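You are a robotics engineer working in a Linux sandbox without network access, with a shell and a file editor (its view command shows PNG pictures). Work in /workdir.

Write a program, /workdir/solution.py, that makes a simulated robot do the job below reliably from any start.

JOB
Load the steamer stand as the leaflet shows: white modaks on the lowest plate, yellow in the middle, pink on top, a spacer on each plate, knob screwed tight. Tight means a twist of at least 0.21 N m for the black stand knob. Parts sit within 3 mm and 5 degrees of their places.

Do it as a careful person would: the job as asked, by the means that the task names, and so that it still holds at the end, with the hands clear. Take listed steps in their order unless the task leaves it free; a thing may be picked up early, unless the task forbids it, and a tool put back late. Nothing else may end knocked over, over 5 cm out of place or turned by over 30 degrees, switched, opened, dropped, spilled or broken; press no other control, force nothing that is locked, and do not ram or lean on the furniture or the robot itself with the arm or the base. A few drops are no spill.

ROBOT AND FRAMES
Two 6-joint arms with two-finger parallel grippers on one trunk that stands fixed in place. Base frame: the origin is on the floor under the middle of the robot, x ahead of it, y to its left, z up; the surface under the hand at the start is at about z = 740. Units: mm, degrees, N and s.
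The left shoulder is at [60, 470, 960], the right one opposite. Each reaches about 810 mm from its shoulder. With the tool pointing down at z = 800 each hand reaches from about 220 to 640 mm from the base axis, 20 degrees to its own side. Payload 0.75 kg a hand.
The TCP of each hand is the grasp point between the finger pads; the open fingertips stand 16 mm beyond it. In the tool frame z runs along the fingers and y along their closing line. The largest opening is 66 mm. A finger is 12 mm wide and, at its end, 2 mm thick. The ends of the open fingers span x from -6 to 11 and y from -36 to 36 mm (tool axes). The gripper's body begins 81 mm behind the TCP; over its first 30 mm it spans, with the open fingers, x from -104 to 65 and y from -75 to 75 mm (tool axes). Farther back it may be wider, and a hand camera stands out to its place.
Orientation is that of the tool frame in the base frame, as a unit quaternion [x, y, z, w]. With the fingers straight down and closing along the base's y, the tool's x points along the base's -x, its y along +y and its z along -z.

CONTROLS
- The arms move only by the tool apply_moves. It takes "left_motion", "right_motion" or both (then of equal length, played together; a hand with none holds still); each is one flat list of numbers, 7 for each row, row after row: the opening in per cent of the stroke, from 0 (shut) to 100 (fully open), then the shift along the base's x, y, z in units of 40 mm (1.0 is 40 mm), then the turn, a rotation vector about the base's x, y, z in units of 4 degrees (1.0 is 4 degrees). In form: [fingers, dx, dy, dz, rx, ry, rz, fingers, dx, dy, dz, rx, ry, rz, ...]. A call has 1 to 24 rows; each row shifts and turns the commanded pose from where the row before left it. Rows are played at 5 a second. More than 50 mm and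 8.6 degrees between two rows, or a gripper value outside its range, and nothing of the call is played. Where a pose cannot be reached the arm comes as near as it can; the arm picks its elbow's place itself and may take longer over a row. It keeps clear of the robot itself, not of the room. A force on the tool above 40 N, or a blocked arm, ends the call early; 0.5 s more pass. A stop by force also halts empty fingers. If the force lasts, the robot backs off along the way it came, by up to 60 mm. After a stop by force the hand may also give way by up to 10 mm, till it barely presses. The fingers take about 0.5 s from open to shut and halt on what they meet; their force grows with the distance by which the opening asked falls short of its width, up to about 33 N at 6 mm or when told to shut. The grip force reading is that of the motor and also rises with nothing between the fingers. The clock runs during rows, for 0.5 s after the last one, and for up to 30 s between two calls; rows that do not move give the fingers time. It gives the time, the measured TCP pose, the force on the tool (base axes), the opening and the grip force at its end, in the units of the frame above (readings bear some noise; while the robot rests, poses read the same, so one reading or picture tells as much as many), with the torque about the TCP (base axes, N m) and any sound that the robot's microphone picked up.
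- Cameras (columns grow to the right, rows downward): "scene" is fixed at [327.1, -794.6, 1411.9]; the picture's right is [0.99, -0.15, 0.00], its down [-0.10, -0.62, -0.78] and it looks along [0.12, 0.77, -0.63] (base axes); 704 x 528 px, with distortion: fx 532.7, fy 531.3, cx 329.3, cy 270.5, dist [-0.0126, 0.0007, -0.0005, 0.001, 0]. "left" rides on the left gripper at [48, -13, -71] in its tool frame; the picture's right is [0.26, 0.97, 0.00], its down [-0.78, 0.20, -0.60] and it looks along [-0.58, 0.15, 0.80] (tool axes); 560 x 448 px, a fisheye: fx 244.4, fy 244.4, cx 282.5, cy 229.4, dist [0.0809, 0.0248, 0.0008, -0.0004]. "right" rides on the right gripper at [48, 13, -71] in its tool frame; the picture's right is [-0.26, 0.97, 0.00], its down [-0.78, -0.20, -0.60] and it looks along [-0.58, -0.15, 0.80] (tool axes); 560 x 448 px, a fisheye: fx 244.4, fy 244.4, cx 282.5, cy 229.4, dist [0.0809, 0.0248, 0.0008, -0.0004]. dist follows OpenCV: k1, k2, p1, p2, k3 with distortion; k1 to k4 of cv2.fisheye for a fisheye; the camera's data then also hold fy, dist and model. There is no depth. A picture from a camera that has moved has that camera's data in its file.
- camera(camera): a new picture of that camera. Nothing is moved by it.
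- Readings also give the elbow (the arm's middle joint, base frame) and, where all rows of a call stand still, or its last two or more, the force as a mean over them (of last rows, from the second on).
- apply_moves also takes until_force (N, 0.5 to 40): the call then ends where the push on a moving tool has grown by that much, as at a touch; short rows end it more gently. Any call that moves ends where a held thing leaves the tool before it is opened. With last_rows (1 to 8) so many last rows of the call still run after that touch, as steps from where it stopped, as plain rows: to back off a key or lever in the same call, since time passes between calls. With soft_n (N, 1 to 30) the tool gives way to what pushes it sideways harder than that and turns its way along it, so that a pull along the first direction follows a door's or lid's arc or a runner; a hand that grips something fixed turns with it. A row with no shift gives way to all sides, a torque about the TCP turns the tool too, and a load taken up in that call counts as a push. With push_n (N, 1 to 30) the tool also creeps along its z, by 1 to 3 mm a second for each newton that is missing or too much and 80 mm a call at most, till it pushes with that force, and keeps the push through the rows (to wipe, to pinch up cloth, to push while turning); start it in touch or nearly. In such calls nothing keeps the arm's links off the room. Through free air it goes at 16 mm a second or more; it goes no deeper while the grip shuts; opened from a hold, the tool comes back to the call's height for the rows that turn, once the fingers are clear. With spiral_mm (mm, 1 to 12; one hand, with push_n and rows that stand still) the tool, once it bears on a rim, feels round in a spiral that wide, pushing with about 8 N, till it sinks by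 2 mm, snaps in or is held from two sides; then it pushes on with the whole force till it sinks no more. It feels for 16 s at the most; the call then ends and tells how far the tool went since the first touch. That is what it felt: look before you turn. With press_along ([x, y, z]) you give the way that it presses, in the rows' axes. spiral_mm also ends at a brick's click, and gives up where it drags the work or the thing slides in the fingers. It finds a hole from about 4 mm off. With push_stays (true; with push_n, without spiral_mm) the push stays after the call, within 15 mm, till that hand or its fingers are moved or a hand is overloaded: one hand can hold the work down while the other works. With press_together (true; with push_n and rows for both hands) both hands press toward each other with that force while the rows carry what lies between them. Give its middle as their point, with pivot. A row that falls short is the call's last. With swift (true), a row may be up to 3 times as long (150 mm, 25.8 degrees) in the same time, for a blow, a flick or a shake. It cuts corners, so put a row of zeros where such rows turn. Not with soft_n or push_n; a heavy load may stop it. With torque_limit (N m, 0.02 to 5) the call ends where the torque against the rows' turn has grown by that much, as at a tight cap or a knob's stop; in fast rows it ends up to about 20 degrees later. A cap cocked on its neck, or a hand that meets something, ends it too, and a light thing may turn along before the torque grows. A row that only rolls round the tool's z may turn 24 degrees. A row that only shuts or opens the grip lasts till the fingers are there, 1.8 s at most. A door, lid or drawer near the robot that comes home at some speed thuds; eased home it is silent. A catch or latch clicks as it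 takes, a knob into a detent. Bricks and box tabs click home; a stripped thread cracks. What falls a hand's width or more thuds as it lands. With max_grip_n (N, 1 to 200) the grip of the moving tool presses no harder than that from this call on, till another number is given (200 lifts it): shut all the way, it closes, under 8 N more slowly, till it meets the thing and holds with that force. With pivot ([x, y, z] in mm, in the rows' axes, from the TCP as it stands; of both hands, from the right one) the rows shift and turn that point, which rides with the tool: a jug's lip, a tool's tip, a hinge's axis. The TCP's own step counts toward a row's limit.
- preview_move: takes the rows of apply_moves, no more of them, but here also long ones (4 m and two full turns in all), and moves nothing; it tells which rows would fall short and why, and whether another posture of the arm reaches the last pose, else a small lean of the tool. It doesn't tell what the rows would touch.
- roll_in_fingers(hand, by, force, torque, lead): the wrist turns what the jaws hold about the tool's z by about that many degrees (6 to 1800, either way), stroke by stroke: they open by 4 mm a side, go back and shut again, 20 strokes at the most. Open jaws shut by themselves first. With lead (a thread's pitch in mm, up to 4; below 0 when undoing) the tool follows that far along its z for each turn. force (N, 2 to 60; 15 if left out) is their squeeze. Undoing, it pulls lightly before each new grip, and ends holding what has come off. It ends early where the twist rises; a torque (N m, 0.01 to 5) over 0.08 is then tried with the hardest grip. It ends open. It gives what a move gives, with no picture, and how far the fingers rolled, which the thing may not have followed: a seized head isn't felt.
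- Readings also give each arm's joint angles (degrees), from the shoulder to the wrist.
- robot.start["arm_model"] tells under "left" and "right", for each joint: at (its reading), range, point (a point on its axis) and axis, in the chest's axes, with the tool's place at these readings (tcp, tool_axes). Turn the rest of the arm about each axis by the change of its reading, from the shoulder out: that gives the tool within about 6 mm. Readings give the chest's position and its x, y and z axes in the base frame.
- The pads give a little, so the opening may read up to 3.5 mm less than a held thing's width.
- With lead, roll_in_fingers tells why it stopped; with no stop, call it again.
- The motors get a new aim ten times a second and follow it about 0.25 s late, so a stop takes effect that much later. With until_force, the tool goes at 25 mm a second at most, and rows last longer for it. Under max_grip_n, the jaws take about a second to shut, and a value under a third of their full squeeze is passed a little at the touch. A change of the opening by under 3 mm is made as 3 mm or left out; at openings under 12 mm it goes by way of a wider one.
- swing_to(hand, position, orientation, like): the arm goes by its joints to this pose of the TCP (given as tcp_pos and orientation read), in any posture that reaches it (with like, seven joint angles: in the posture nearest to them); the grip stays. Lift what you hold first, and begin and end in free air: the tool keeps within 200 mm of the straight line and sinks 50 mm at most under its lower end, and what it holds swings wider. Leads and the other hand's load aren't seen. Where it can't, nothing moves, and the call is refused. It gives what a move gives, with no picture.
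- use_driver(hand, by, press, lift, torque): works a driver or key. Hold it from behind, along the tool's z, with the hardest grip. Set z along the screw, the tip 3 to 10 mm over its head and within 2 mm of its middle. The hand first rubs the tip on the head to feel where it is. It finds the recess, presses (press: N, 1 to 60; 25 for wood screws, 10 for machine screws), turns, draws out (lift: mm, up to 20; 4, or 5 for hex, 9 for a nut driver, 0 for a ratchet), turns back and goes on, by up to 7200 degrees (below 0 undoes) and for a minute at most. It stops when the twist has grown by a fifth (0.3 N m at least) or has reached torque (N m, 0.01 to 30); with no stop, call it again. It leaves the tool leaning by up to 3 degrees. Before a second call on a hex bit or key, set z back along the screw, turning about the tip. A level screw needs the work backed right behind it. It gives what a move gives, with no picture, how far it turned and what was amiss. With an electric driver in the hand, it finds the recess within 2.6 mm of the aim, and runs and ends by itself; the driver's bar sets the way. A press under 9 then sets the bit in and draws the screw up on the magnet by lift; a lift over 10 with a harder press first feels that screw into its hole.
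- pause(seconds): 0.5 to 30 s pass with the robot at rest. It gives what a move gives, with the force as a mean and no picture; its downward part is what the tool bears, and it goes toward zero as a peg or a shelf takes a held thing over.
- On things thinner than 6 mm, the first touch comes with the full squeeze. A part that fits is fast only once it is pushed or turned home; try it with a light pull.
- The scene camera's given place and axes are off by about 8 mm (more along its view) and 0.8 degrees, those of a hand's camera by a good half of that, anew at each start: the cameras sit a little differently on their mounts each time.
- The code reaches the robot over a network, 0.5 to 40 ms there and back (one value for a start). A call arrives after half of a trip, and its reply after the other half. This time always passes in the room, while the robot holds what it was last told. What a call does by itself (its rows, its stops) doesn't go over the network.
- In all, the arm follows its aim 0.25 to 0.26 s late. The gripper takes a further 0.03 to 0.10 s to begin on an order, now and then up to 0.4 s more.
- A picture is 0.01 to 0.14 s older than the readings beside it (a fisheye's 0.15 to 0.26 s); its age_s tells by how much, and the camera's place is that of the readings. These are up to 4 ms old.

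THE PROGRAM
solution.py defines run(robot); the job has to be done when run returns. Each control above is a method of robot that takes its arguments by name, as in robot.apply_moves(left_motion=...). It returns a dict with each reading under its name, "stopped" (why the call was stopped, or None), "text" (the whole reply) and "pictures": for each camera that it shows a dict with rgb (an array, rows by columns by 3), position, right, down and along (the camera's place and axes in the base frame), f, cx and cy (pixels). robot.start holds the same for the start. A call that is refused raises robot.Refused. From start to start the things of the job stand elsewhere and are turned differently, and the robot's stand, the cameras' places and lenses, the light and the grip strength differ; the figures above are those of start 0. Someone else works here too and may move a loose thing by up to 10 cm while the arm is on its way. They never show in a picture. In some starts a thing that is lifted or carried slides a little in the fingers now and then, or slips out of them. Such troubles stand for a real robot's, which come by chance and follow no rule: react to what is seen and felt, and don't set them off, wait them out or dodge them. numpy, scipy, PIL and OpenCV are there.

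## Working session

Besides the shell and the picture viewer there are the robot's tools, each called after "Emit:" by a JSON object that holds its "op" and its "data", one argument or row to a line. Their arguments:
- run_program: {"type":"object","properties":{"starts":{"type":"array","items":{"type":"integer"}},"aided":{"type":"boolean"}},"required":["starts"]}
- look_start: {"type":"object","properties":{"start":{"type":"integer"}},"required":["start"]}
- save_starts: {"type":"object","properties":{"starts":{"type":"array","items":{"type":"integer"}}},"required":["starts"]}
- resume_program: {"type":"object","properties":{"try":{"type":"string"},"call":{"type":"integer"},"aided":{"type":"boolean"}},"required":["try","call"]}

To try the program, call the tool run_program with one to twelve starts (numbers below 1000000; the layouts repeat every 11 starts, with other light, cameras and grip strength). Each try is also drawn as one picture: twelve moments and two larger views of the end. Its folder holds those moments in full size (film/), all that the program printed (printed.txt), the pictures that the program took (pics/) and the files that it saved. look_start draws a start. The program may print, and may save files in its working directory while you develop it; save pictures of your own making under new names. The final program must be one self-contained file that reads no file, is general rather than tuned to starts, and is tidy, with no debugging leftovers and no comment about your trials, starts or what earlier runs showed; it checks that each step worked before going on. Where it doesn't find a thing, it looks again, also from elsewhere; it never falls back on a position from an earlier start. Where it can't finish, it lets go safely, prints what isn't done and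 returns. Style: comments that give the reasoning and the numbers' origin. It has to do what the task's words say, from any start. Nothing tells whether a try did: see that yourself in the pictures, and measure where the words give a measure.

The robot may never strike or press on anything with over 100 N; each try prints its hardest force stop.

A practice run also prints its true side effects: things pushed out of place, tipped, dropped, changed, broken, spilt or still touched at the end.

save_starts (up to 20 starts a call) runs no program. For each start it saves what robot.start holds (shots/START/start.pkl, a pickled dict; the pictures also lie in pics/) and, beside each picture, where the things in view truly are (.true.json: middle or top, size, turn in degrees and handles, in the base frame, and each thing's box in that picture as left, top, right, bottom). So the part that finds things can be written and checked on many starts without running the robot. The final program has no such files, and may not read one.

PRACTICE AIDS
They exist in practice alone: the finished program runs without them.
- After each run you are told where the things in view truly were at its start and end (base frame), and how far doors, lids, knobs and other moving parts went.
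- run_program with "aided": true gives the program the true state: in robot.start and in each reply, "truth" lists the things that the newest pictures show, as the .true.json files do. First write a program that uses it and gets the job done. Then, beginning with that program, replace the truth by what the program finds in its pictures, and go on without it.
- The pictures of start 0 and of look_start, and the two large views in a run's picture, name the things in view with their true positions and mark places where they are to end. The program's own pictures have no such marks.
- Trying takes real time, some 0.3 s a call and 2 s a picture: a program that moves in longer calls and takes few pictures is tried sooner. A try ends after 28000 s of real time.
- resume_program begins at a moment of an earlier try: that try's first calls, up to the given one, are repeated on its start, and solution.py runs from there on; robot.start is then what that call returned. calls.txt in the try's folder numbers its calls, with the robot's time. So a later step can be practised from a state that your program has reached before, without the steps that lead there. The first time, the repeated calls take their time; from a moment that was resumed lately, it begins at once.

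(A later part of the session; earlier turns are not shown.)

```bash
cd /workdir && ls && wc -l src/*.py && cat build.sh && cat src/g_job.py
```

```text
build.sh
dev
pics
runs
shots
solution.py
src
start0
v
  206 src/a_geom.py
  179 src/b_arm.py
  496 src/c_view.py
   94 src/d_survey.py
  121 src/e_plan.py
  164 src/f_room.py
  565 src/g_job.py
   14 src/h_run.py
 1839 total
#!/bin/bash
# usage: build.sh [extra files]  -> solution.py from the library parts plus the extras
cd /workdir; cat src/[a-y]_*.py > dev/lib.py; cat dev/lib.py "$@" > solution.py; python3 -c "import ast;ast.parse(open('solution.py').read())"


# ------------------------------------------------------------------- the job

class Grip:
    """How a part is taken: the place on its axis at height waist comes to the point pad of the
    tool, with the jaws that far open; shut with that force, they then read about width."""

    def __init__(self, waist, pad, opening, width, weight, force=200):
        self.waist, self.pad = waist * UP, np.array(pad, float)
        self.opening, self.width, self.weight, self.force = opening, width, weight, force

    def tcp(self, p, R):
        return p + self.waist - R @ self.pad


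# Hub, spacer and knob are gripped from the side, at a slant that leaves the rod free above them.
# To be turned the knob has to lie on the tool's axis. A modak dents from 7 N on; it is taken by
# its belly and in the middle of the pads, lest they squeeze it out.
SLANT = 52.
SLANTS = SLANT, 44.   # the steeper one reaches farther, but not far down the rod
GRIPS = {PLATE: Grip(14, (5.9, 0, 7.1), 38, 21, .1), SPACER: Grip(15, (5.9, 0, 7.1), 40, 21, .06),
         KNOB: Grip(15, (5.9, 0, 7.1), 50, 32, .02),
         **{kind: Grip(14.5, (2.5, 0, 8), 54, 33, .03, 5) for kind in MODAKS}}
TURNING = Grip(11, (0, 0, 10), 44, 32, 0)
KNOB_REST = ROD_TOP - 7   # the knob drops so far on the rod before its thread begins

# Here the left arm reaches the rod and the right one all four cups, which it does best when they
# lie to both sides of its line to the rod.
WORKPLACE = np.array([315., -22., TABLE])
CUP_YAW = bearing(WORKPLACE - SHOULDER['right']) + 46
TRAY_MARGIN = 66.   # the tray's corners lie up to 60 mm beyond its modaks
ASTRAY = 10.   # mm that the stand may be off that place
TWIST = .3     # N m beyond the wrist's friction: the 0.21 asked for, and room for the reading's noise
HOVER = 48.    # a carried part clears the modaks' tips
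NARROW = 47.   # the jaws' opening round a modak between its neighbours on a plate


def from_segment(p, a, b):
    return norm((p - a - np.clip((p - a) @ (b - a) / max((b - a) @ (b - a), 1), 0, 1) * (b - a))[:2])


class Job(Room):

    def ways(self, arm, kind, p, tilts, columns, headings=range(0, 360, 10), rise=HOVER, opening=None):
        """(hardship, heading, tilt) of each workable way to hold a part at p, the easiest first.
        The camera's line of sight has to stay free like the hand itself. After a mishap a little
        chance is mixed in, so that the same way is not tried over and over."""
        grip, found = GRIPS[kind], []
        shape = hand_shape(arm.side, opening or grip.opening, np.linspace(arm.build.lens_p, grip.pad, 9)[:6])
        for heading, tilt in itertools.product(headings, tilts):
            R = pointing(heading, tilt)
            cost = hardship(arm, grip.tcp(p, R), R, rise, shape, columns)
            if cost < 1:
                aside = abs(wrap(heading - bearing(p - SHOULDER[arm.side])))
                found.append((cost + .02 * aside / 90 + self.whim * self.dice.random(), heading, tilt))
        return sorted(found)

    def side_ways(self, thing):
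        """The hub grips best on its flats, which lie every 30 degrees from between the cups."""
        headings = bearing(thing.R[:, 0]) + np.arange(15, 375, 30 if thing.kind is PLATE else 10)
        return self.ways(self.left, thing.kind, thing.p, SLANTS, self.columns(thing), headings)

    # ---- taking and setting down

    def sight(self, arm, thing, off):
        """Looks at a part that stands within off mm of where it is thought to be."""
        view = arm.look()
        fit = refit(view, thing.kind, thing.p, thing.R, spread(off, off, 1.5, .5, .5, 5), off + 3)
        if not fit:
            raise Trouble(f'the {thing.kind.name} is not where it was')
        thing.p, thing.R = fit.pose()
        return view

    def check_hold(self, arm):
        """Measures how the part lies in the fingers now. They flatten a modak from 37 mm on."""
        view, (p, R), kind = arm.look(), arm.pose(), arm.held.kind
        fit = refit(view, kind, p + R @ arm.hold[0], R @ arm.hold[1], spread(.8, .3, .8, 1.5, 2, 3, axes=R), 6,
                    R @ np.diag([1, min(arm.opening / 37, 1), 1]) @ R.T)
        if not fit or arm.opening < GRIPS[kind].width - 6:
            raise Trouble(f'the {kind.name} is not in the fingers as it should be')
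        arm.hold = fit.in_tool()
        return view

    def carried(self, arm):
        p, R = arm.pose()
        return p + R @ arm.hold[0]

    def holding(self, arm, p, R):
        """The tool pose near R at which the held part stands upright at p."""
        R = turn(np.cross(R @ arm.hold[1][:, 2], UP) / DEG) @ R
        return p - R @ arm.hold[0], R

    def take(self, arm, thing, R):
        grip = GRIPS[thing.kind]
        arm.fingers(grip.opening if thing in self.loose else NARROW, 3, max_grip_n=200)
        self.go(arm, grip.tcp(thing.p, R) + HOVER * UP, R)
        self.sight(arm, thing, 6)
        arm.line(grip.tcp(thing.p, R) + 5 * UP, R, 15)
        for _ in range(3):
            arm.settle(grip.tcp(thing.p, R), R, (1.2, 1.2, 1.2, 2.5), grip.pad, 4)
            self.sight(arm, thing, 1.5)
            miss = arm.miss(grip.tcp(thing.p, R), R, grip.pad)
            if norm(miss[:2]) < 2 and abs(miss[2]) < 2:
                break
        else:
            raise Trouble(f'the hand does not get to the {thing.kind.name}')
        if abs(arm.fingers(0, 7, max_grip_n=grip.force) - grip.width) > 5:
            raise Trouble(f'the fingers did not shut on the {thing.kind.name}')
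        p, R = arm.pose()
        arm.held, arm.hold, arm.payload = thing, ((thing.p - p) @ R * [1, 0, 1], R.T @ thing.R), grip.weight
        arm.origin = thing.p, R, self.loose if thing in self.loose else self.loaded
        arm.origin[2].remove(thing)
        arm.line(p + HOVER * UP, R, 15)
        self.check_hold(arm)

    def let_go(self, arm, where, opening):
        thing = arm.held
        thing.p, thing.R, thing.checked = self.carried(arm), arm.pose()[1] @ arm.hold[1], False
        where.append(thing)
        arm.held, arm.payload = None, 0.
        arm.fingers(opening, 5)
        return thing

    def free_place(self, arm, kind, near, keep_clear):
        """The bare place on the table that is nearest to near and easy to reach."""
        places = [np.array([x, y, TABLE]) for x in range(300, 760, 20) for y in range(-560, 580, 20)]
        for p in sorted(places, key=lambda p: norm(p - near)):
            if (norm((p - SHOULDER[arm.side])[:2]) < 640 and keep_clear(p, kind)
                    and all(norm((p - other.p)[:2]) > kind.radius + other.kind.radius + 14
                            for other in self.loose if other.p is not near)):
                rim = p + ring(kind.radius + 8, 0, 24)
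                bare = sample(self.bare, (rim[:, :2] - [axis[0] for axis in self.GRID]) / 5) > .5
                if np.all(bare | (norm((rim - near)[:, :2]) < kind.radius + 15)):
                    yield p

    def set_aside(self, thing, keep_clear):
        arm, kind, ups = self.left, thing.kind, self.side_ways(thing)
        if not ups:
            raise Trouble(f'the {kind.name} is out of reach')
        for p in self.free_place(arm, kind, thing.p, keep_clear):
            downs = self.ways(arm, kind, p, [ups[0][2]], self.columns(thing))
            if downs and downs[0][0] < .3 + self.whim:
                self.take(arm, thing, pointing(*ups[0][1:]))
                self.set_down(arm, p, pointing(*downs[0][1:]), self.loose)
                return self.park(arm)
        raise Trouble(f'there is no free place for the {kind.name}')

    def set_down(self, arm, p, R, where):
        self.go(arm, *self.holding(arm, p + HOVER * UP, R), 15)
        arm.line(*self.holding(arm, p + 4 * UP, R), 15)
        arm.sink((arm.pose()[0] - self.holding(arm, p, R)[0])[2] + 1)
        thing = self.let_go(arm, where, GRIPS[arm.held.kind].opening)
        arm.line(arm.pose()[0] + HOVER * UP)
        self.sight(arm, thing, 3)

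    def recover(self):
        """After a mishap: puts back what is still held, draws the hands clear and looks round. What
        has slipped out over its place on the stand counts as there till a look tells."""
        busy = [arm for arm in self.arms if arm.held or arm.pose()[0][2] < self.OVERVIEW_HEIGHT - 15]
        for arm in busy:
            arm.payload *= bool(arm.held)
            rod = min((norm(((self.carried(arm) if arm.held else arm.pose()[0]) - stand.p)[:2])
                       for stand in self.all(STAND)), default=np.inf)
            if arm.held and arm.fingers(0, 3) < GRIPS[arm.held.kind].width - 6:
                self.let_go(arm, self.loaded if rod < (70 if arm.held.kind in MODAKS else 8) else [], NARROW)
            elif not arm.held:
                arm.fingers(max(arm.opening, NARROW))
            p = arm.pose()[0]
            arm.line(at_height(p, max(p[2] + 20, ROD_TOP + 50)) if rod < 25 else p + 40 * UP, speed=10, free=False)
            if arm.held:
                self.set_down(arm, *arm.origin)
            self.park(arm)
        for arm in busy or self.arms:
            self.search(arm)
            self.park(arm)

    # ---- the stand

    def beside_tray(self, p):
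        """The place nearest to p, on its left, where the stand's foot is clear of the tray."""
        for shift in range(0, 300, 2):
            if all(norm((p + [0, shift, 0] - thing.p)[:2]) > STAND.radius + TRAY_MARGIN
                   for thing in self.loose if thing.kind in MODAKS and thing.p[1] < p[1] + 60):
                break
        return p + [0, shift, 0]

    def bring_stand(self):
        """Clears its way, then slides the stand by its rod to where both arms reach it."""
        arm, stand, goal = self.right, self.find(self.right, STAND)[0], self.beside_tray(WORKPLACE)
        if norm(stand.p - goal) < ASTRAY - 3:
            return
        track = [stand.p] + [self.beside_tray(p) for p in np.linspace(stand.p, goal, 7)[1:]]

        def keep_clear(p, kind):
            return (min(from_segment(p, a, b) for a, b in zip(track, track[1:])) > STAND.radius + kind.radius + 12
                    and norm((p - goal)[:2]) > PLATE.radius + kind.radius + 25)

        for thing in [thing for thing in self.loose if thing.kind in (PLATE, SPACER, KNOB)]:
            if not keep_clear(thing.p, thing.kind):
                self.set_aside(thing, keep_clear)

        def pose(p, swing, back=0.):
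            heading = bearing(p - SHOULDER['right']) + swing
            return at_height(p, BOSS_TOP + 32) - (back + 2) * toward(heading), pointing(heading, SLANT)

        shape, columns = hand_shape('right', 66), self.columns(stand)
        swing = min(range(-60, 61, 5), key=lambda swing: max(
            hardship(arm, *pose(p, swing, back), 0, shape, columns)
            for p in track for back in (0, 50)))
        arm.fingers(66, 3, max_grip_n=200)
        p, R = pose(stand.p, swing, 50)
        self.go(arm, p + 50 * UP, R)
        self.sight(arm, stand, 6)
        arm.line(*pose(stand.p, swing, 50))
        arm.line(*pose(stand.p, swing), 15)
        if abs(arm.fingers(0, 6) - 2 * ROD_RADIUS) > 3:
            raise Trouble('the fingers did not shut on the rod')
        # The hand bears most of the weight, yet trails its aim under the foot's friction; what is
        # missing is added next time.
        rod, lead, arm.payload = 2 * toward(0) @ pointing(0, SLANT), np.zeros(3), .5
        arm.follow(arm.paced([arm.q] + [arm.joints(*pose(p, swing)) for p in track[1:]], 8), False)
        for _ in range(8):
            p, R = arm.pose()
            stand.p = at_height(p + R @ rod, TABLE)
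            lead += .7 * (goal - stand.p)
            if norm(goal - stand.p) < 3.5:
                break
            arm.line(*pose(goal + lead, swing), 8, free=False)
        stand.p = at_height(arm.pose()[0] + arm.pose()[1] @ rod, TABLE)
        arm.payload = 0.
        arm.line(*pose(stand.p, swing), 5, free=False)
        arm.fingers(66)
        arm.line(pose(stand.p, swing, 50)[0] + 50 * UP)
        self.park(arm)

    def count(self, kind):
        return sum(thing.kind is kind for thing in self.loaded)

    def seat(self):
        """The height at which the next part comes to rest on the rod."""
        return BOSS_TOP + sum(thing.kind.height for thing in self.loaded if thing.kind not in MODAKS)

    def sight_rod(self, view):
        """A point in line with the rod, or None. Above the last spacer too little of the rod shows to
        pick it out of the background, so that spacer leads the way."""
        p, seat = self.all(STAND)[0].p, self.seat()
        if seat < ROD_TOP - 20:
            return sight_post(view, p, ROD_RADIUS, max(seat + 4, ROD_TOP - 80), ROD_TOP - 1.5)
        p = sight_post(view, p, SPACER.radius, seat - 30, seat - 2)
        return p if p is None else sight_post(view, p, ROD_RADIUS, seat + 6, ROD_TOP, 1.2)

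    def locate_rod(self, R):
        """Where the rod stands, from views to both sides of it with the hand turned as for threading.
        Three lines of sight that fan out have to meet; each further view allows a little more."""
        arm, stand, ahead, lines = self.left, self.all(STAND)[0], unit(at_height(R[:, 2], 0)), []
        for side, back, allowed in (35, 10, 0), (0, 10, 0), (-35, 10, .6), (-20, 30, .6), (20, 30, .9):
            self.go(arm, at_height(stand.p, ROD_TOP + 35) + side * np.cross(UP, ahead) - back * ahead, R, 15)
            view = arm.look()
            p = self.sight_rod(view)
            if p is not None:
                normal = np.cross(UP, unit(at_height(p - view.p, 0)))
                lines.append([*normal[:2], normal @ p])
            for n in range(len(lines), 2, -1):
                for some in map(np.array, itertools.combinations(lines, n)):
                    place, _, _, fan = np.linalg.lstsq(some[:, :2], some[:, 2], rcond=None)
                    if fan[1] > .25 and np.abs(some @ [*place, -1]).max() < allowed:
                        stand.p = at_height(place, TABLE)
                        return stand.p
        raise Trouble('the rod is not where it was')

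    def put_on_rod(self, kind):
        arm, seat, options = self.left, KNOB_REST if kind is KNOB else self.seat(), []
        self.find(arm, kind)
        stand = self.find(arm, STAND)[0]
        columns = [[*stand.p[:2], ROD_RADIUS, ROD_TOP]] + self.columns(
            stand, *(thing for thing in self.loaded if thing.kind not in MODAKS))
        downs = self.ways(arm, kind, at_height(stand.p, seat), SLANTS, columns, range(0, 360, 5), ROD_TOP + 25 - seat)
        for thing in self.all(kind):
            for (cost, heading, tilt), (more, final, same) in itertools.product(self.side_ways(thing), downs):
                askew = wrap(bearing(thing.R[:, 0]) + final - heading - CUP_YAW, 90) if kind is PLATE else 0
                if tilt == same:
                    options.append((cost + more + (askew / 12) ** 2 + norm(thing.p - stand.p) / 1000
                                    + (SLANT - tilt) / 80, thing, pointing(heading, tilt), pointing(final, tilt)))
        if not options:
            raise Trouble(f'no {kind.name} is within reach')
        _, thing, up, R = min(options, key=lambda option: option[0])
        rod = self.locate_rod(R)
        if not self.loaded and norm(rod - self.beside_tray(WORKPLACE)) > ASTRAY:
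            raise Trouble('the stand is not in its place')
        self.take(arm, thing, up)

        def at(z):
            return self.holding(arm, at_height(rod, z), R)

        def place():
            return self.carried(arm)

        # Pictures tell distances worst along the line of sight, so further tries shift along it.
        self.go(arm, *at(ROD_TOP + 25))
        entered = max(ROD_TOP - 14, seat + 3.5)
        for shift in 0, 2, -4, 2:
            self.check_hold(arm)
            rod = rod + shift * unit(at_height(R[:, 2], 0))
            arm.line(*at(ROD_TOP + 4), 8)
            arm.settle(*at(ROD_TOP + 3.5), (.5, 1.5, .8, 3), arm.hold[0], 10)
            arm.sink(9)
            for depth, wiggle in (14, .6), (24, 1.5):
                if place()[2] > entered:
                    arm.sink(depth, wiggle)
            if place()[2] < entered:
                break
            arm.sink(place()[2] - ROD_TOP - 15)
        else:
            raise Trouble(f'the {kind.name} does not go on the rod')
        rod = place()
        if kind is not KNOB:
            arm.line(*at(max(ROD_TOP - 60, seat + 4)), 10, free=False)
            self.check_hold(arm)
            arm.line(*at(seat + 4), 12, free=False)
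        # Friction on the rod holds the soft arm back; the last millimetres the part slides alone.
        arm.line(*at(seat - 3), 4, free=False)
        if place()[2] > seat + 4:
            arm.sink(10, 1.)
        if place()[2] > seat + 8:
            raise Trouble(f'the {kind.name} sticks on the rod')
        self.let_go(arm, self.loaded, GRIPS[kind].opening)
        arm.line(arm.pose()[0] - 50 * R[:, 2] + 20 * UP, R)
        self.see_seated(thing)

    def see_seated(self, thing):
        p = at_height(self.all(STAND)[0].p, KNOB_REST if thing.kind is KNOB else self.seat() - thing.kind.height)
        fit = refit(self.left.look(), thing.kind, p, rz(bearing(thing.R[:, 0])), spread(3, 3, 1.5, .5, .5, 8), 8)
        if fit and abs(fit.pose()[0][2] - p[2]) < 4:
            (thing.p, thing.R), thing.checked = fit.pose(), True
        return thing.checked

    def thread(self, kind, level):
        """Sees to it that the part of this kind and level sits on the rod."""
        if not self.loaded:
            self.bring_stand()
        if self.count(kind) < level:
            self.put_on_rod(kind)
        thing = self.loaded[-1]
        for swing in 0, 25, -25:
            if not thing.checked:
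                p = at_height(self.all(STAND)[0].p, self.seat() + 45)
                heading = bearing(p - SHOULDER['left']) + swing
                self.go(self.left, p - 40 * toward(heading), pointing(heading, 35), 15)
                self.see_seated(thing)
        if not thing.checked:
            self.loaded.pop()
            raise Trouble(f'the {kind.name} does not sit on the rod')
        if kind is not PLATE:
            self.park(self.left)

    # ---- modaks

    def top_plate(self):
        return [thing for thing in self.loaded if thing.kind is PLATE][-1]

    def see_plate(self, view, off):
        """Measures the top plate anew; the stand and what lies on the plate go along."""
        plate = self.top_plate()
        fit = refit(view, PLATE, plate.p, plate.R, spread(off, off, off, .7, .7, off), off + 3)
        if not fit or fit.holes < 8:
            other = refit(view, PLATE, *seek_plate(view, plate.p, plate.R), spread(2, 2, 2, .7, .7, 2), 4)
            fit = other if other and other.holes >= 8 else fit
        if not fit:
            raise Trouble('the plate is not where it was')
        p, R = fit.pose()
        for thing in self.all(STAND) + self.loaded:
            if thing.kind not in MODAKS and thing is not plate:
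                thing.p = at_height(p, thing.p[2])
            elif thing.p[2] > plate.p[2]:
                thing.p = p + R @ ((thing.p - plate.p) @ plate.R)
        plate.p, plate.R = p, R

    def cup_error(self, modak, cup):
        plate = self.top_plate()
        return norm(((modak.p - plate.p) @ plate.R - cup)[:2])

    def modak_ways(self, kind, p, without, opening):
        """For each tilt of the hand, the easiest way to hold a modak at p."""
        plate = self.top_plate()
        below = [thing for thing in self.loaded if thing.kind is PLATE or thing.p[2] < plate.p[2]]
        return {tilt: way for tilt in (-10, 0, 10, 20, 30, 40) for way in self.ways(
            self.right, kind, p, [tilt], self.columns(*without, *below), range(0, 360, 6), HOVER, opening)[:1]}

    def modak_move(self, kind, placed, slack):
        """The next modak to carry, the hand's turn at both ends, and its cup. The hand keeps its
        tilt, so that the modak stays upright; far ones on the tray need much tilt, which the rod
        allows at two cups only. So all four are shared out at once, and one that is placed already
        may have to make way. The far cups come first."""
        plate = self.top_plate()
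        wanted = len(CUPS) - len(placed)
        things = placed + (self.find(self.right, kind, wanted) if wanted else [])
        cups = sorted(CUPS, key=lambda cup: -norm(plate.p + plate.R @ cup - SHOULDER['right']))
        sitting = [[thing for thing in placed if self.cup_error(thing, cup) < 2 * kind.radius] for cup in cups]
        ups = [self.modak_ways(kind, thing.p, [thing], NARROW if thing in placed else None) for thing in things]
        downs = [self.modak_ways(kind, plate.p + plate.R @ cup, there, NARROW) for cup, there in zip(cups, sitting)]
        costs, moves = np.full((len(cups), len(things)), 9.), {}
        for (i, cup), (k, thing) in itertools.product(enumerate(cups), enumerate(things)):
            if thing in placed and self.cup_error(thing, cup) < slack:
                costs[i, k] = -1
                continue
            for tilt in ups[k].keys() & downs[i].keys():
                cost = ups[k][tilt][0] + downs[i][tilt][0] + tilt / 400 + (thing not in sitting[i])
                if cost < costs[i, k]:
                    costs[i, k] = cost
                    if sitting[i] in ([], [thing]):
                        moves[i, k] = thing, pointing(*ups[k][tilt][1:]), pointing(*downs[i][tilt][1:]), cup
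        for pair in zip(*linear_sum_assignment(costs)):
            if pair in moves:
                return moves[pair]
        raise Trouble(f'no {kind.name} is within reach')

    def see_modak(self, view, thing, off):
        """Measures a modak on the top plate, which the same view has just measured."""
        plate = self.top_plate()
        p = plate.p + plate.R @ at_height((thing.p - plate.p) @ plate.R, PLATE_FACE)
        fit = refit(view, thing.kind, p, plate.R, spread(off, off, .2, .3, .3, 10, axes=plate.R), off + 2)
        if fit and fit.share > .35 and fit.seen > .7:
            thing.p, thing.R = fit.pose()
            thing.checked = True
        return thing.checked

    def carry_modak(self, thing, up, R, cup):
        arm, plate = self.right, self.top_plate()

        def at(rise):
            return self.holding(arm, plate.p + plate.R @ cup + rise * UP, R)

        self.take(arm, thing, up)
        self.go(arm, *at(HOVER), 15)
        self.see_plate(self.check_hold(arm), 4)
        arm.line(*at(6), 12)
        with contextlib.suppress(Trouble):   # from so near, too much may be hidden
            self.see_plate(self.check_hold(arm), 1.5)
        arm.settle(*at(2.5), (.7, 1.2, 1.5, 3), arm.hold[0], 6)
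        arm.nudge(*at(0), (.7, 1.2, 1.5, 3), arm.hold[0], False)
        self.let_go(arm, self.loaded, NARROW)
        arm.line(arm.pose()[0] + HOVER * UP, R, 15)
        view = arm.look()
        self.see_plate(view, 2)
        self.see_modak(view, thing, 3)

    def check_modak(self, thing):
        """Looks for a modak on the plate from up to three sides, and forgets it if it is not there."""
        arm = self.right
        arm.fingers(66, 3)
        for _, heading, tilt in sorted(self.modak_ways(thing.kind, thing.p, [thing], None).values())[:3]:
            R = pointing(heading, tilt)
            self.go(arm, GRIPS[thing.kind].tcp(thing.p, R) + HOVER * UP, R, 15)
            view = arm.look()
            self.see_plate(view, 4)
            if self.see_modak(view, thing, 3) or self.see_modak(view, thing, 15):
                return
        self.loaded.remove(thing)
        raise Trouble(f'a {thing.kind.name} is not in its cup')

    def fill(self, kind):
        """Fills the cups of the top plate and mends what sits askew. The slack keeps clear of the
        3 mm that are allowed by more than a measurement may be off."""
        for slack in [1.7] * 8 + [2.5] * 6:
            placed = [thing for thing in self.loaded if thing.kind is kind]
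            for thing in placed:
                if not thing.checked:
                    self.check_modak(thing)
            if all(any(self.cup_error(thing, cup) < slack for thing in placed) for cup in CUPS):
                return self.park(self.right)
            self.carry_modak(*self.modak_move(kind, placed, slack))
        raise Trouble(f'a {kind.name} does not stay in its place')

    # ---- the knob

    def over_rod(self):
        """The right hand's turn for work on the knob: upright, with its last joint in mid range."""
        return pointing(bearing(self.top_plate().p - SHOULDER['right']), 0)

    def knob_height(self):
        """How far the knob is above the top spacer, seen from above it."""
        arm, plate, R = self.right, self.top_plate(), self.over_rod()
        self.go(arm, at_height(plate.p, ROD_TOP + 45), R, 12)
        view, seat = arm.look(), PLATE.height + SPACER.height
        self.see_plate(view, 5)
        fit = refit(view, KNOB, plate.p + plate.R @ [0, 0, seat + 4], plate.R, spread(.2, .2, 6, .3, .3, .3), 8)
        if not fit:
            self.loaded.pop()
            raise Trouble('the knob is not on the rod')
        return ((fit.pose()[0] - plate.p) @ plate.R)[2] - seat

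    def stroke(self, friction):
        """Grips the knob and turns it by 300 degrees, or till two readings in a row show it tight;
        tells which. On the spacer its twist grows by about .01 N m a degree, so a long step cannot
        overdo it. The shoulder presses a little, which keeps the stand from turning along."""
        arm, twists = self.right, [0., 0.]
        if abs(arm.fingers(0, 5) - TURNING.width) > 4:
            raise Trouble('the fingers did not shut on the knob')
        stance = arm.q - arm.sag(arm.q)
        while arm.q[5] < 145 and min(twists[-2:]) < TWIST:
            step = 5 if twists[-1] > .12 else 25
            twists.append(arm.roll(min(arm.q[5] + step, 150), 8, stance + [0, .7, 0, 0, 0, 0]) - friction)
            if arm.opening < TURNING.width - 5:
                raise Trouble('the knob has left the fingers')
        arm.roll(arm.q[5], 8, stance)
        arm.fingers(TURNING.opening, 3)
        return min(twists[-2:]) >= TWIST

    def tighten(self):
        """The last joint turns the knob while the others hold their place: roll_in_fingers lets the
        soft arm sink with each stroke. The grip is low enough for the knob's whole way down. Rolling
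        back with open fingers tells how much of a twist reading is the wrist's own friction."""
        arm, R, frictions = self.right, self.over_rod(), []
        arm.fingers(TURNING.opening, 3, max_grip_n=200)
        self.knob_height()
        p = TURNING.tcp(at_height(self.top_plate().p, self.seat() - KNOB.height + 2), R)
        arm.line(p + 5 * UP, R, 12)
        for _ in range(12):
            frictions.append(-arm.roll(-150, 20, arm.q - arm.sag(arm.q)))
            if not arm.settle(p, rz(-arm.miss(p, R)[5]) @ R, (1., 2., 1., 20), TURNING.pad):
                raise Trouble('the hand does not get to the knob')
            if self.stroke(np.median(frictions)):
                break
        else:
            raise Trouble('the knob does not get tight')
        arm.line(arm.pose()[0] + 35 * UP, speed=12, free=False)
        if self.knob_height() > 3:
            raise Trouble('the knob is stuck above the spacer')
        self.park(arm)

    def screw_knob(self):
        self.thread(KNOB, 1)
        self.tighten()

    # ---- the whole job

    def attempt(self, step, *arguments):
        """Each step goes by what is known to be done, so it can be taken up again after a mishap."""
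        for tries in range(10):
            self.whim = .1 * max(tries - 1, 0)
            try:
                if tries:
                    self.recover()
                return step(*arguments)
            except Trouble as trouble:
                last = trouble
        raise last

    def give_up(self):
        """Leaves the hands empty and clear, as far as that can be done without dropping anything."""
        for _ in range(3):
            try:
                return self.recover()
            except Trouble as trouble:
                print(f'While letting go: {trouble}.')

    def steps(self):
        """What is to do, in the leaflet's order."""
        yield 'looking round', self.survey
        for level, kind in enumerate(MODAKS, 1):
            yield f'plate {level}', self.thread, PLATE, level
            yield f'spacer {level}', self.thread, SPACER, level
            yield f'the {kind.name}s', self.fill, kind
        yield 'the knob', self.screw_knob
```

```bash
cd /workdir && cat src/a_geom.py src/b_arm.py
```

```text
import contextlib
import functools
import heapq
import itertools
import time

import cv2
import numpy as np
from scipy.linalg import block_diag
from scipy.ndimage import map_coordinates
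from scipy.optimize import linear_sum_assignment
from scipy.spatial.transform import Rotation

DEG = np.pi / 180
UP = np.array([0., 0., 1.])
TABLE = 740.


class Trouble(Exception):
    """A step that cannot be finished; the text says why."""


# ---------------------------------------------------------------- geometry

def rx(a):
    c, s = np.cos(a * DEG), np.sin(a * DEG)
    return np.array([[1, 0, 0], [0, c, -s], [0, s, c]])


def ry(a):
    c, s = np.cos(a * DEG), np.sin(a * DEG)
    return np.array([[c, 0, s], [0, 1, 0], [-s, 0, c]])


def rz(a):
    c, s = np.cos(a * DEG), np.sin(a * DEG)
    return np.array([[c, -s, 0], [s, c, 0], [0, 0, 1]])


def turn(vector):
    """The matrix of a rotation vector in degrees."""
    return cv2.Rodrigues(np.asarray(vector, float) * DEG)[0]


def rotvec(R):
    return Rotation.from_matrix(R).as_rotvec(degrees=True)


def skew(v):
    return np.array([[0, -v[2], v[1]], [v[2], 0, -v[0]], [-v[1], v[0], 0]])


def norm(v):
    return np.linalg.norm(v, axis=-1)


def unit(v):
    return v / np.maximum(norm(v), 1e-9)[..., None]


def wrap(angle, period=360.):
    return (angle + period / 2) % period - period / 2


def bearing(v):
    return np.arctan2(v[1], v[0]) / DEG


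def toward(heading):
    return rz(heading)[:, 0]


def lean(R):
    """How far a thing's axis is off the vertical, in degrees."""
    return np.arccos(np.clip(R[2, 2], -1, 1)) / DEG


def at_height(p, z):
    return np.array([p[0], p[1], z], float)


def pointing(heading, tilt, roll=0.):
    """Tool orientation: fingers down, their tips swung out by tilt toward heading."""
    return rz(heading) @ ry(180 - tilt) @ rz(roll)


def ring(radius, z, n):
    a = np.arange(n) * 2 * np.pi / n
    return np.column_stack([radius * np.cos(a), radius * np.sin(a), np.full(n, float(z))])


# -------------------------------------------------------------- kinematics
# Link lengths and ranges are those of robot.start["arm_model"]. The left arm's
# first, fourth and sixth joints count the other way round.

SHOULDER = {'left': np.array([60., 470., 960.]), 'right': np.array([60., -470., 960.])}
JOINT_SIGN = {'left': np.array([-1, 1, 1, -1, 1, -1.]), 'right': np.ones(6)}
UPPER_ARM, FOREARM, HAND = np.array([59.55, 0., 300.]), 300., 199.8
WRIST_TO_TOOL = np.array([[0, 0, 1], [0, 1, 0], [-1, 0, 0.]])
JOINT_LOW = np.array([-175, -104, 2, -175, -105, -175.])
JOINT_HIGH = np.array([175, 70, 178, 175, 126, 175.])


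def chain(side, q):
    """TCP, tool axes, and a point and the axis of each joint, for an ideal arm."""
    R1 = rz(q[0])
    R2 = R1 @ ry(q[1])
    R3 = R2 @ ry(q[2] - 90)
    R4 = R3 @ rx(q[3])
    R5 = R4 @ ry(q[4])
    shoulder = SHOULDER[side]
    elbow = shoulder + R2 @ UPPER_ARM
    wrist = elbow + R3[:, 0] * FOREARM
    return (wrist + R5[:, 0] * HAND, R5 @ rx(q[5]) @ WRIST_TO_TOOL,
            np.array([shoulder, shoulder, elbow, wrist, wrist, wrist]),
            np.array([UP, R1[:, 1], R1[:, 1], R3[:, 0], R4[:, 1], R5[:, 0]]))


def jacobian(points, axes, at):
    """Shift of the point at (mm) and turn (degrees) for a degree about each axis."""
    return np.vstack([np.cross(axes, at - points).T * DEG, axes.T])


def ideal_joints(side, p, R):
    """Joint angles of an ideal arm for a tool pose, elbow up and wrist bent down; or None."""
    w = p - R[:, 2] * HAND - SHOULDER[side]
    upper = norm(UPPER_ARM)
    c = (w @ w - upper ** 2 - FOREARM ** 2) / (2 * upper * FOREARM)
    if abs(c) > 1:
        return None
    bend, crank = np.arccos(c), np.arctan2(UPPER_ARM[0], UPPER_ARM[2])
    rise = np.arctan2(FOREARM * np.sin(bend), upper + FOREARM * c)
    q1, q2, q3 = bearing(w), (np.arctan2(norm(w[:2]), w[2]) - rise - crank) / DEG, (bend + crank) / DEG
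    M = (rz(q1) @ ry(q2 + q3 - 90)).T @ R @ WRIST_TO_TOOL.T
    return np.array([q1, q2, q3, np.arctan2(M[1, 0], -M[2, 0]) / DEG,
                     np.arccos(np.clip(M[0, 0], -1, 1)) / DEG, np.arctan2(M[0, 1], M[0, 2]) / DEG])


def read_joints(side, reply):
    """Joint readings come in tenths of a degree; the TCP and elbow readings sharpen them."""
    q = np.array(reply[side + '_joint angles'])[[0, 1, 3, 4, 5, 6]] * JOINT_SIGN[side]
    p, R, points, axes = chain(side, q)
    J = jacobian(points, axes, p)
    read_R = Rotation.from_quat(reply[side + '_orientation']).as_matrix()
    rows = [J[:3] / .1, J[3:] / .05, jacobian(points, axes, points[2])[:3] * [1, 1, 0, 0, 0, 0] / .1,
            np.eye(6) / .035]
    gaps = [(reply[side + '_tcp_pos'] - p) / .1, rotvec(read_R @ R.T) / .05,
            (reply[side + '_elbow'] - points[2]) / .1, np.zeros(6)]
    return q + np.linalg.lstsq(np.vstack(rows), np.concatenate(gaps), rcond=None)[0]


class Build:
    """One arm as it really is: x holds the zero errors of its six joints, the shift and tilt of
    its mount, and the shift and turn of its camera on the hand."""

    # Spread of these errors: the hand lies 2 to 6 degrees and a centimetre or two off its
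    # readings, the camera about 5 mm and half a degree off its given place.
    SPREAD = np.array([1.5, 1.5, 2, 3, 3, 3, 10, 10, 8, .4, .4, 4, 4, 4, .5, .5, .5])

    def __init__(self, side, start):
        self.side = side
        self.x = np.zeros(len(self.SPREAD))
        p, R = chain(side, read_joints(side, start))[:2]
        picture = start['pictures'][side]
        self.lens_p = (picture['position'] - p) @ R
        self.lens_R = R.T @ picture_axes(picture)
        self.balance = white_balance(picture['rgb'])

    def base(self):
        tilt = turn([*self.x[9:11], 0])
        return SHOULDER[self.side] + self.x[6:9] - tilt @ SHOULDER[self.side], tilt

    def chain(self, q):
        p, R, points, axes = chain(self.side, q + self.x[:6])
        shift, tilt = self.base()
        return tilt @ p + shift, tilt @ R, points @ tilt.T + shift, axes @ tilt.T

    def tool(self, q):
        return self.chain(q)[:2]

    def joints(self, p, R):
        """The readings at which the tool truly has this pose, or None."""
        shift, tilt = self.base()
        q = ideal_joints(self.side, (p - shift) @ tilt, tilt.T @ R)
        return None if q is None else q - self.x[:6]

    def lens(self):
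        """The camera's pose in the tool frame."""
        return self.lens_p + self.x[11:14], turn(self.x[14:17]) @ self.lens_R

    def camera(self, q):
        """The camera's pose in the room, and how it shifts and turns with each entry of x."""
        p, R, points, axes = self.chain(q)
        lens_p, lens_R = self.lens()
        eye = p + R @ lens_p
        J = np.zeros((6, len(self.x)))
        J[:, :6] = jacobian(points, axes, eye)
        J[:3, 6:9] = np.eye(3)
        J[:, 9:11] = jacobian(points[:2], np.eye(3)[:2], eye)
        J[:3, 11:14] = J[3:, 14:17] = R
        return eye, R @ lens_R, J


def picture_axes(picture):
    axes = np.column_stack([picture['right'], picture['down'], picture['along']])
    return Rotation.from_matrix(axes).as_matrix()


# ------------------------------------------------------------ moving an arm

class Arm:
    """Moves one arm to true poses in spite of its soft joints and their friction.

    A joint moves only once its command leads it by the friction's dead band, on top of the sag
    under gravity. So each joint's command leads in the way it has to go, and at the end of a
    move falls back to the middle of the band, where the joint stays put.
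    """

    BAND = np.array([.25, .7, .4, .16, .16, .28])      # degrees of lag in a slow move
    SCATTER = np.array([.1, .12, .25, .17, .17, .2])   # how far from its aim a joint then stops
    STROKE = 66.

    def __init__(self, robot, side):
        self.robot, self.side = robot, side
        self.build = Build(side, robot.start)
        self.grip = 100.
        self.payload = 0.
        # The part in the fingers, its pose in the tool frame, and where and how it was taken.
        self.held = self.hold = self.origin = None
        self.bias = np.zeros(6)
        self.command, self.adrift = None, True
        self.note(robot.start)

    def note(self, reply):
        self.reply = reply
        self.q = read_joints(self.side, reply)
        self.opening = reply[self.side + '_opening']
        return reply

    def pose(self):
        return self.build.tool(self.q)

    def sag(self, q):
        """Degrees that each joint hangs below its command: lever arms times stiffness."""
        p, _, points, axes = chain(self.side, q)
        elbow, wrist, tip = (np.cross(at - points, -UP) @ axes.T for at in (points[2], points[3], p))
        own = np.array([0, 2.2 * elbow[1, 1] + 1.43 * tip[1, 1], 1.95 * wrist[2, 2],
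                        2.4 * tip[3, 3], 2.4 * tip[4, 4], 0])
        return (own + self.payload * np.array([0, 2.2, 3, 8, 8, 0]) * np.diag(tip)) / 1000 - self.bias

    def call(self, control, **arguments):
        try:
            return self.note(control(**arguments))
        except self.robot.Refused as refusal:
            self.adrift = True
            raise Trouble(f'a move of the {self.side} arm was refused: {refusal}') from None

    def anchor(self):
        """Rows are steps from a commanded pose that is never reported: set it outright."""
        p, R = chain(self.side, self.q - self.sag(self.q))[:2]
        self.call(self.robot.swing_to, hand=self.side, position=p.tolist(),
                  orientation=Rotation.from_matrix(R).as_quat().tolist())
        self.command, self.adrift = (p, R), False

    def play(self, commands, **options):
        """Sends joint commands as rows. After a stop the arm holds its place, under a command that
        can only be guessed."""
        for first in range(0, len(commands), 24):
            rows, last = [], self.command
            for q in commands[first:first + 24]:
                p, R = chain(self.side, q)[:2]
                rows += [self.grip, *((p - last[0]) / 40), *(rotvec(R @ last[1].T) / 4)]
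                last = p, R
            options[self.side + '_motion'] = [float(v) for v in rows]
            stopped = self.call(self.robot.apply_moves, **options)['stopped']
            if stopped:
                self.command, self.adrift = chain(self.side, self.q - self.sag(self.q))[:2], True
                raise Trouble(f'the {self.side} arm was stopped: {stopped}')
            self.command = last

    def follow(self, path, free=True):
        """Leads the joints along a path of readings, one a row. In free air the miss at its end
        is due to the sag alone, and is learned."""
        start, commands, lead = self.q, [], np.zeros(6)
        for before, q in zip([start, *path], path):
            lead = np.where(np.abs(q - before) > 1e-3, np.sign(q - before), lead)
            commands.append(q - self.sag(q) + lead * self.BAND)
        commands += [commands[-1]] * 2 + [path[-1] - self.sag(path[-1])]
        self.play(commands)
        if free and not self.adrift:
            self.bias += .3 * np.abs(lead) * np.clip(path[-1] - self.q, -.6, .6)

    def joints(self, p, R):
        q = self.build.joints(p, R)
        if q is None or np.any(q < JOINT_LOW) or np.any(q > JOINT_HIGH):
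            raise Trouble(f'the {self.side} arm cannot reach {np.round(p)}')
        return q

    def paced(self, waypoints, speed):
        """Rows along joint waypoints, speeding up and slowing down gently. A row makes at most
        speed mm and a fifth as many degrees, which leaves room for the lead within its limits."""
        waypoints = np.array(waypoints)
        poses = [chain(self.side, q)[:2] for q in waypoints]
        steps = [max(norm(b[0] - a[0]), 5 * norm(rotvec(b[1] @ a[1].T)), 2.5 * np.abs(v - u).max(), 1e-6)
                 for a, b, u, v in zip(poses, poses[1:], waypoints, waypoints[1:])]
        length = np.r_[0, np.cumsum(steps)]
        n = int(np.ceil(length[-1] / speed)) + (4 if length[-1] > 4 else 0)
        rate = np.minimum(np.minimum(np.arange(1, n + 1), np.arange(n, 0, -1) - .5), 3.5)
        marks = np.cumsum(rate) / rate.sum() * length[-1]
        return list(np.column_stack([np.interp(marks, length, joint) for joint in waypoints.T]))

    def line(self, p, R=None, speed=25., free=True):
        """Moves the TCP in a straight line."""
        p0, R0 = self.pose()
        swing = np.zeros(3) if R is None else rotvec(R @ R0.T)
        n = int(max(norm(p - p0) / 10, norm(swing) / 3)) + 1
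        way = [self.joints(p0 + (p - p0) * k / n, turn(swing * k / n) @ R0) for k in range(1, n + 1)]
        self.follow(self.paced([self.q, *way], speed), free)

    def sweep(self, way, speed=30.):
        """Moves by the joints through the waypoints; for free air only."""
        fine = [q for a, b in zip(way, way[1:]) for q in np.linspace(a, b, int(np.abs(b - a).max() / 4) + 2)[1:]]
        self.follow(self.paced([self.q, *fine], speed))

    def miss(self, p, R, point=np.zeros(3)):
        """How far a point of the tool and the tool's axes are from their places at pose p, R."""
        now_p, now_R = self.pose()
        return np.r_[p + R @ point - now_p - now_R @ point, rotvec(R @ now_R.T)]

    def nudge(self, p, R, tolerance, point=np.zeros(3), free=True):
        """One small step toward a pose. Each joint that moves adds its scatter, so only the
        set of joints moves that promises the least miss."""
        scale = 1 / np.array(tolerance, float)[[0, 0, 1, 2, 2, 3]]
        now_p, now_R, points, axes = self.build.chain(self.q)
        J = jacobian(points, axes, now_p + now_R @ point) * scale[:, None]
        miss, options = self.miss(p, R, point) * scale, []
        for used in itertools.product([0., 1.], repeat=6):
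            A = J * used
            step = np.linalg.solve(A.T @ A + .02 * np.eye(6), A.T @ miss)
            options.append((np.sum((miss - A @ step) ** 2) + .5 * np.sum((A * self.SCATTER) ** 2), step))
        step = min(options[1:], key=lambda option: option[0])[1]
        n = int(norm((J @ step / scale)[:3]) / 2) + 1
        self.follow([self.q + step * k / n for k in range(1, n + 1)], free)

    def settle(self, p, R, tolerance=(.7, 1.5, 1., 2.), point=np.zeros(3), tries=8):
        """Nudges till the miss is within tolerance: mm across, mm in height, degrees of lean,
        degrees about the vertical."""
        for left in range(tries, -1, -1):
            miss = self.miss(p, R, point)
            if np.all(np.array([norm(miss[:2]), abs(miss[2]), norm(miss[3:5]), abs(miss[5])]) < tolerance):
                return True
            if left:
                self.nudge(p, R, tolerance, point)
        return False

    def sink(self, depth, wiggle=0.):
        """Goes down by the shoulder alone, so that no other joint adds its scatter. A wiggle of
        so many mm, once round in eight rows, keeps the swing and the elbow from sticking, so that
        a funnel can steer the hand."""
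        p, _, points, axes = self.build.chain(self.q)
        J, n = jacobian(points, axes, p), 16 if wiggle else int(abs(depth) / 1.5) + 1
        share = np.arange(1, n + 1) / n
        path = np.tile(self.q, (n, 1))
        path[:, 0] += wiggle * np.sin(4 * np.pi * share) / norm(J[:2, 0])
        path[:, 1] -= depth * share / J[2, 1]
        path[:, 2] += wiggle * np.cos(4 * np.pi * share) * (share < 1) / norm(J[:3, 2])
        self.follow(list(path), False)

    def roll(self, to, pace, stance):
        """Turns the last joint alone by pace degrees a row, the others being commanded to stance.
        Gives the twist then read about the vertical."""
        angles = np.linspace(self.q[5], to, int(abs(to - self.q[5]) / pace) + 2)
        self.play([np.r_[stance[:5], angle] for angle in [*angles, to]])
        return self.reply[self.side + '_moment'][2]

    def look(self):
        """A picture is a quarter of a second old, so the arm first comes to rest."""
        time.sleep(.4)
        return View(self.robot.camera(camera=self.side)['pictures'][self.side], self.build, self.q, self.opening)

    def fingers(self, width, rows=4, **options):
        """Opens or shuts to this width in mm while the arm rests."""
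        self.grip = float(np.clip(100 * width / self.STROKE, 0, 100))
        self.play([self.q - self.sag(self.q)] * rows, **options)
        return self.opening
```

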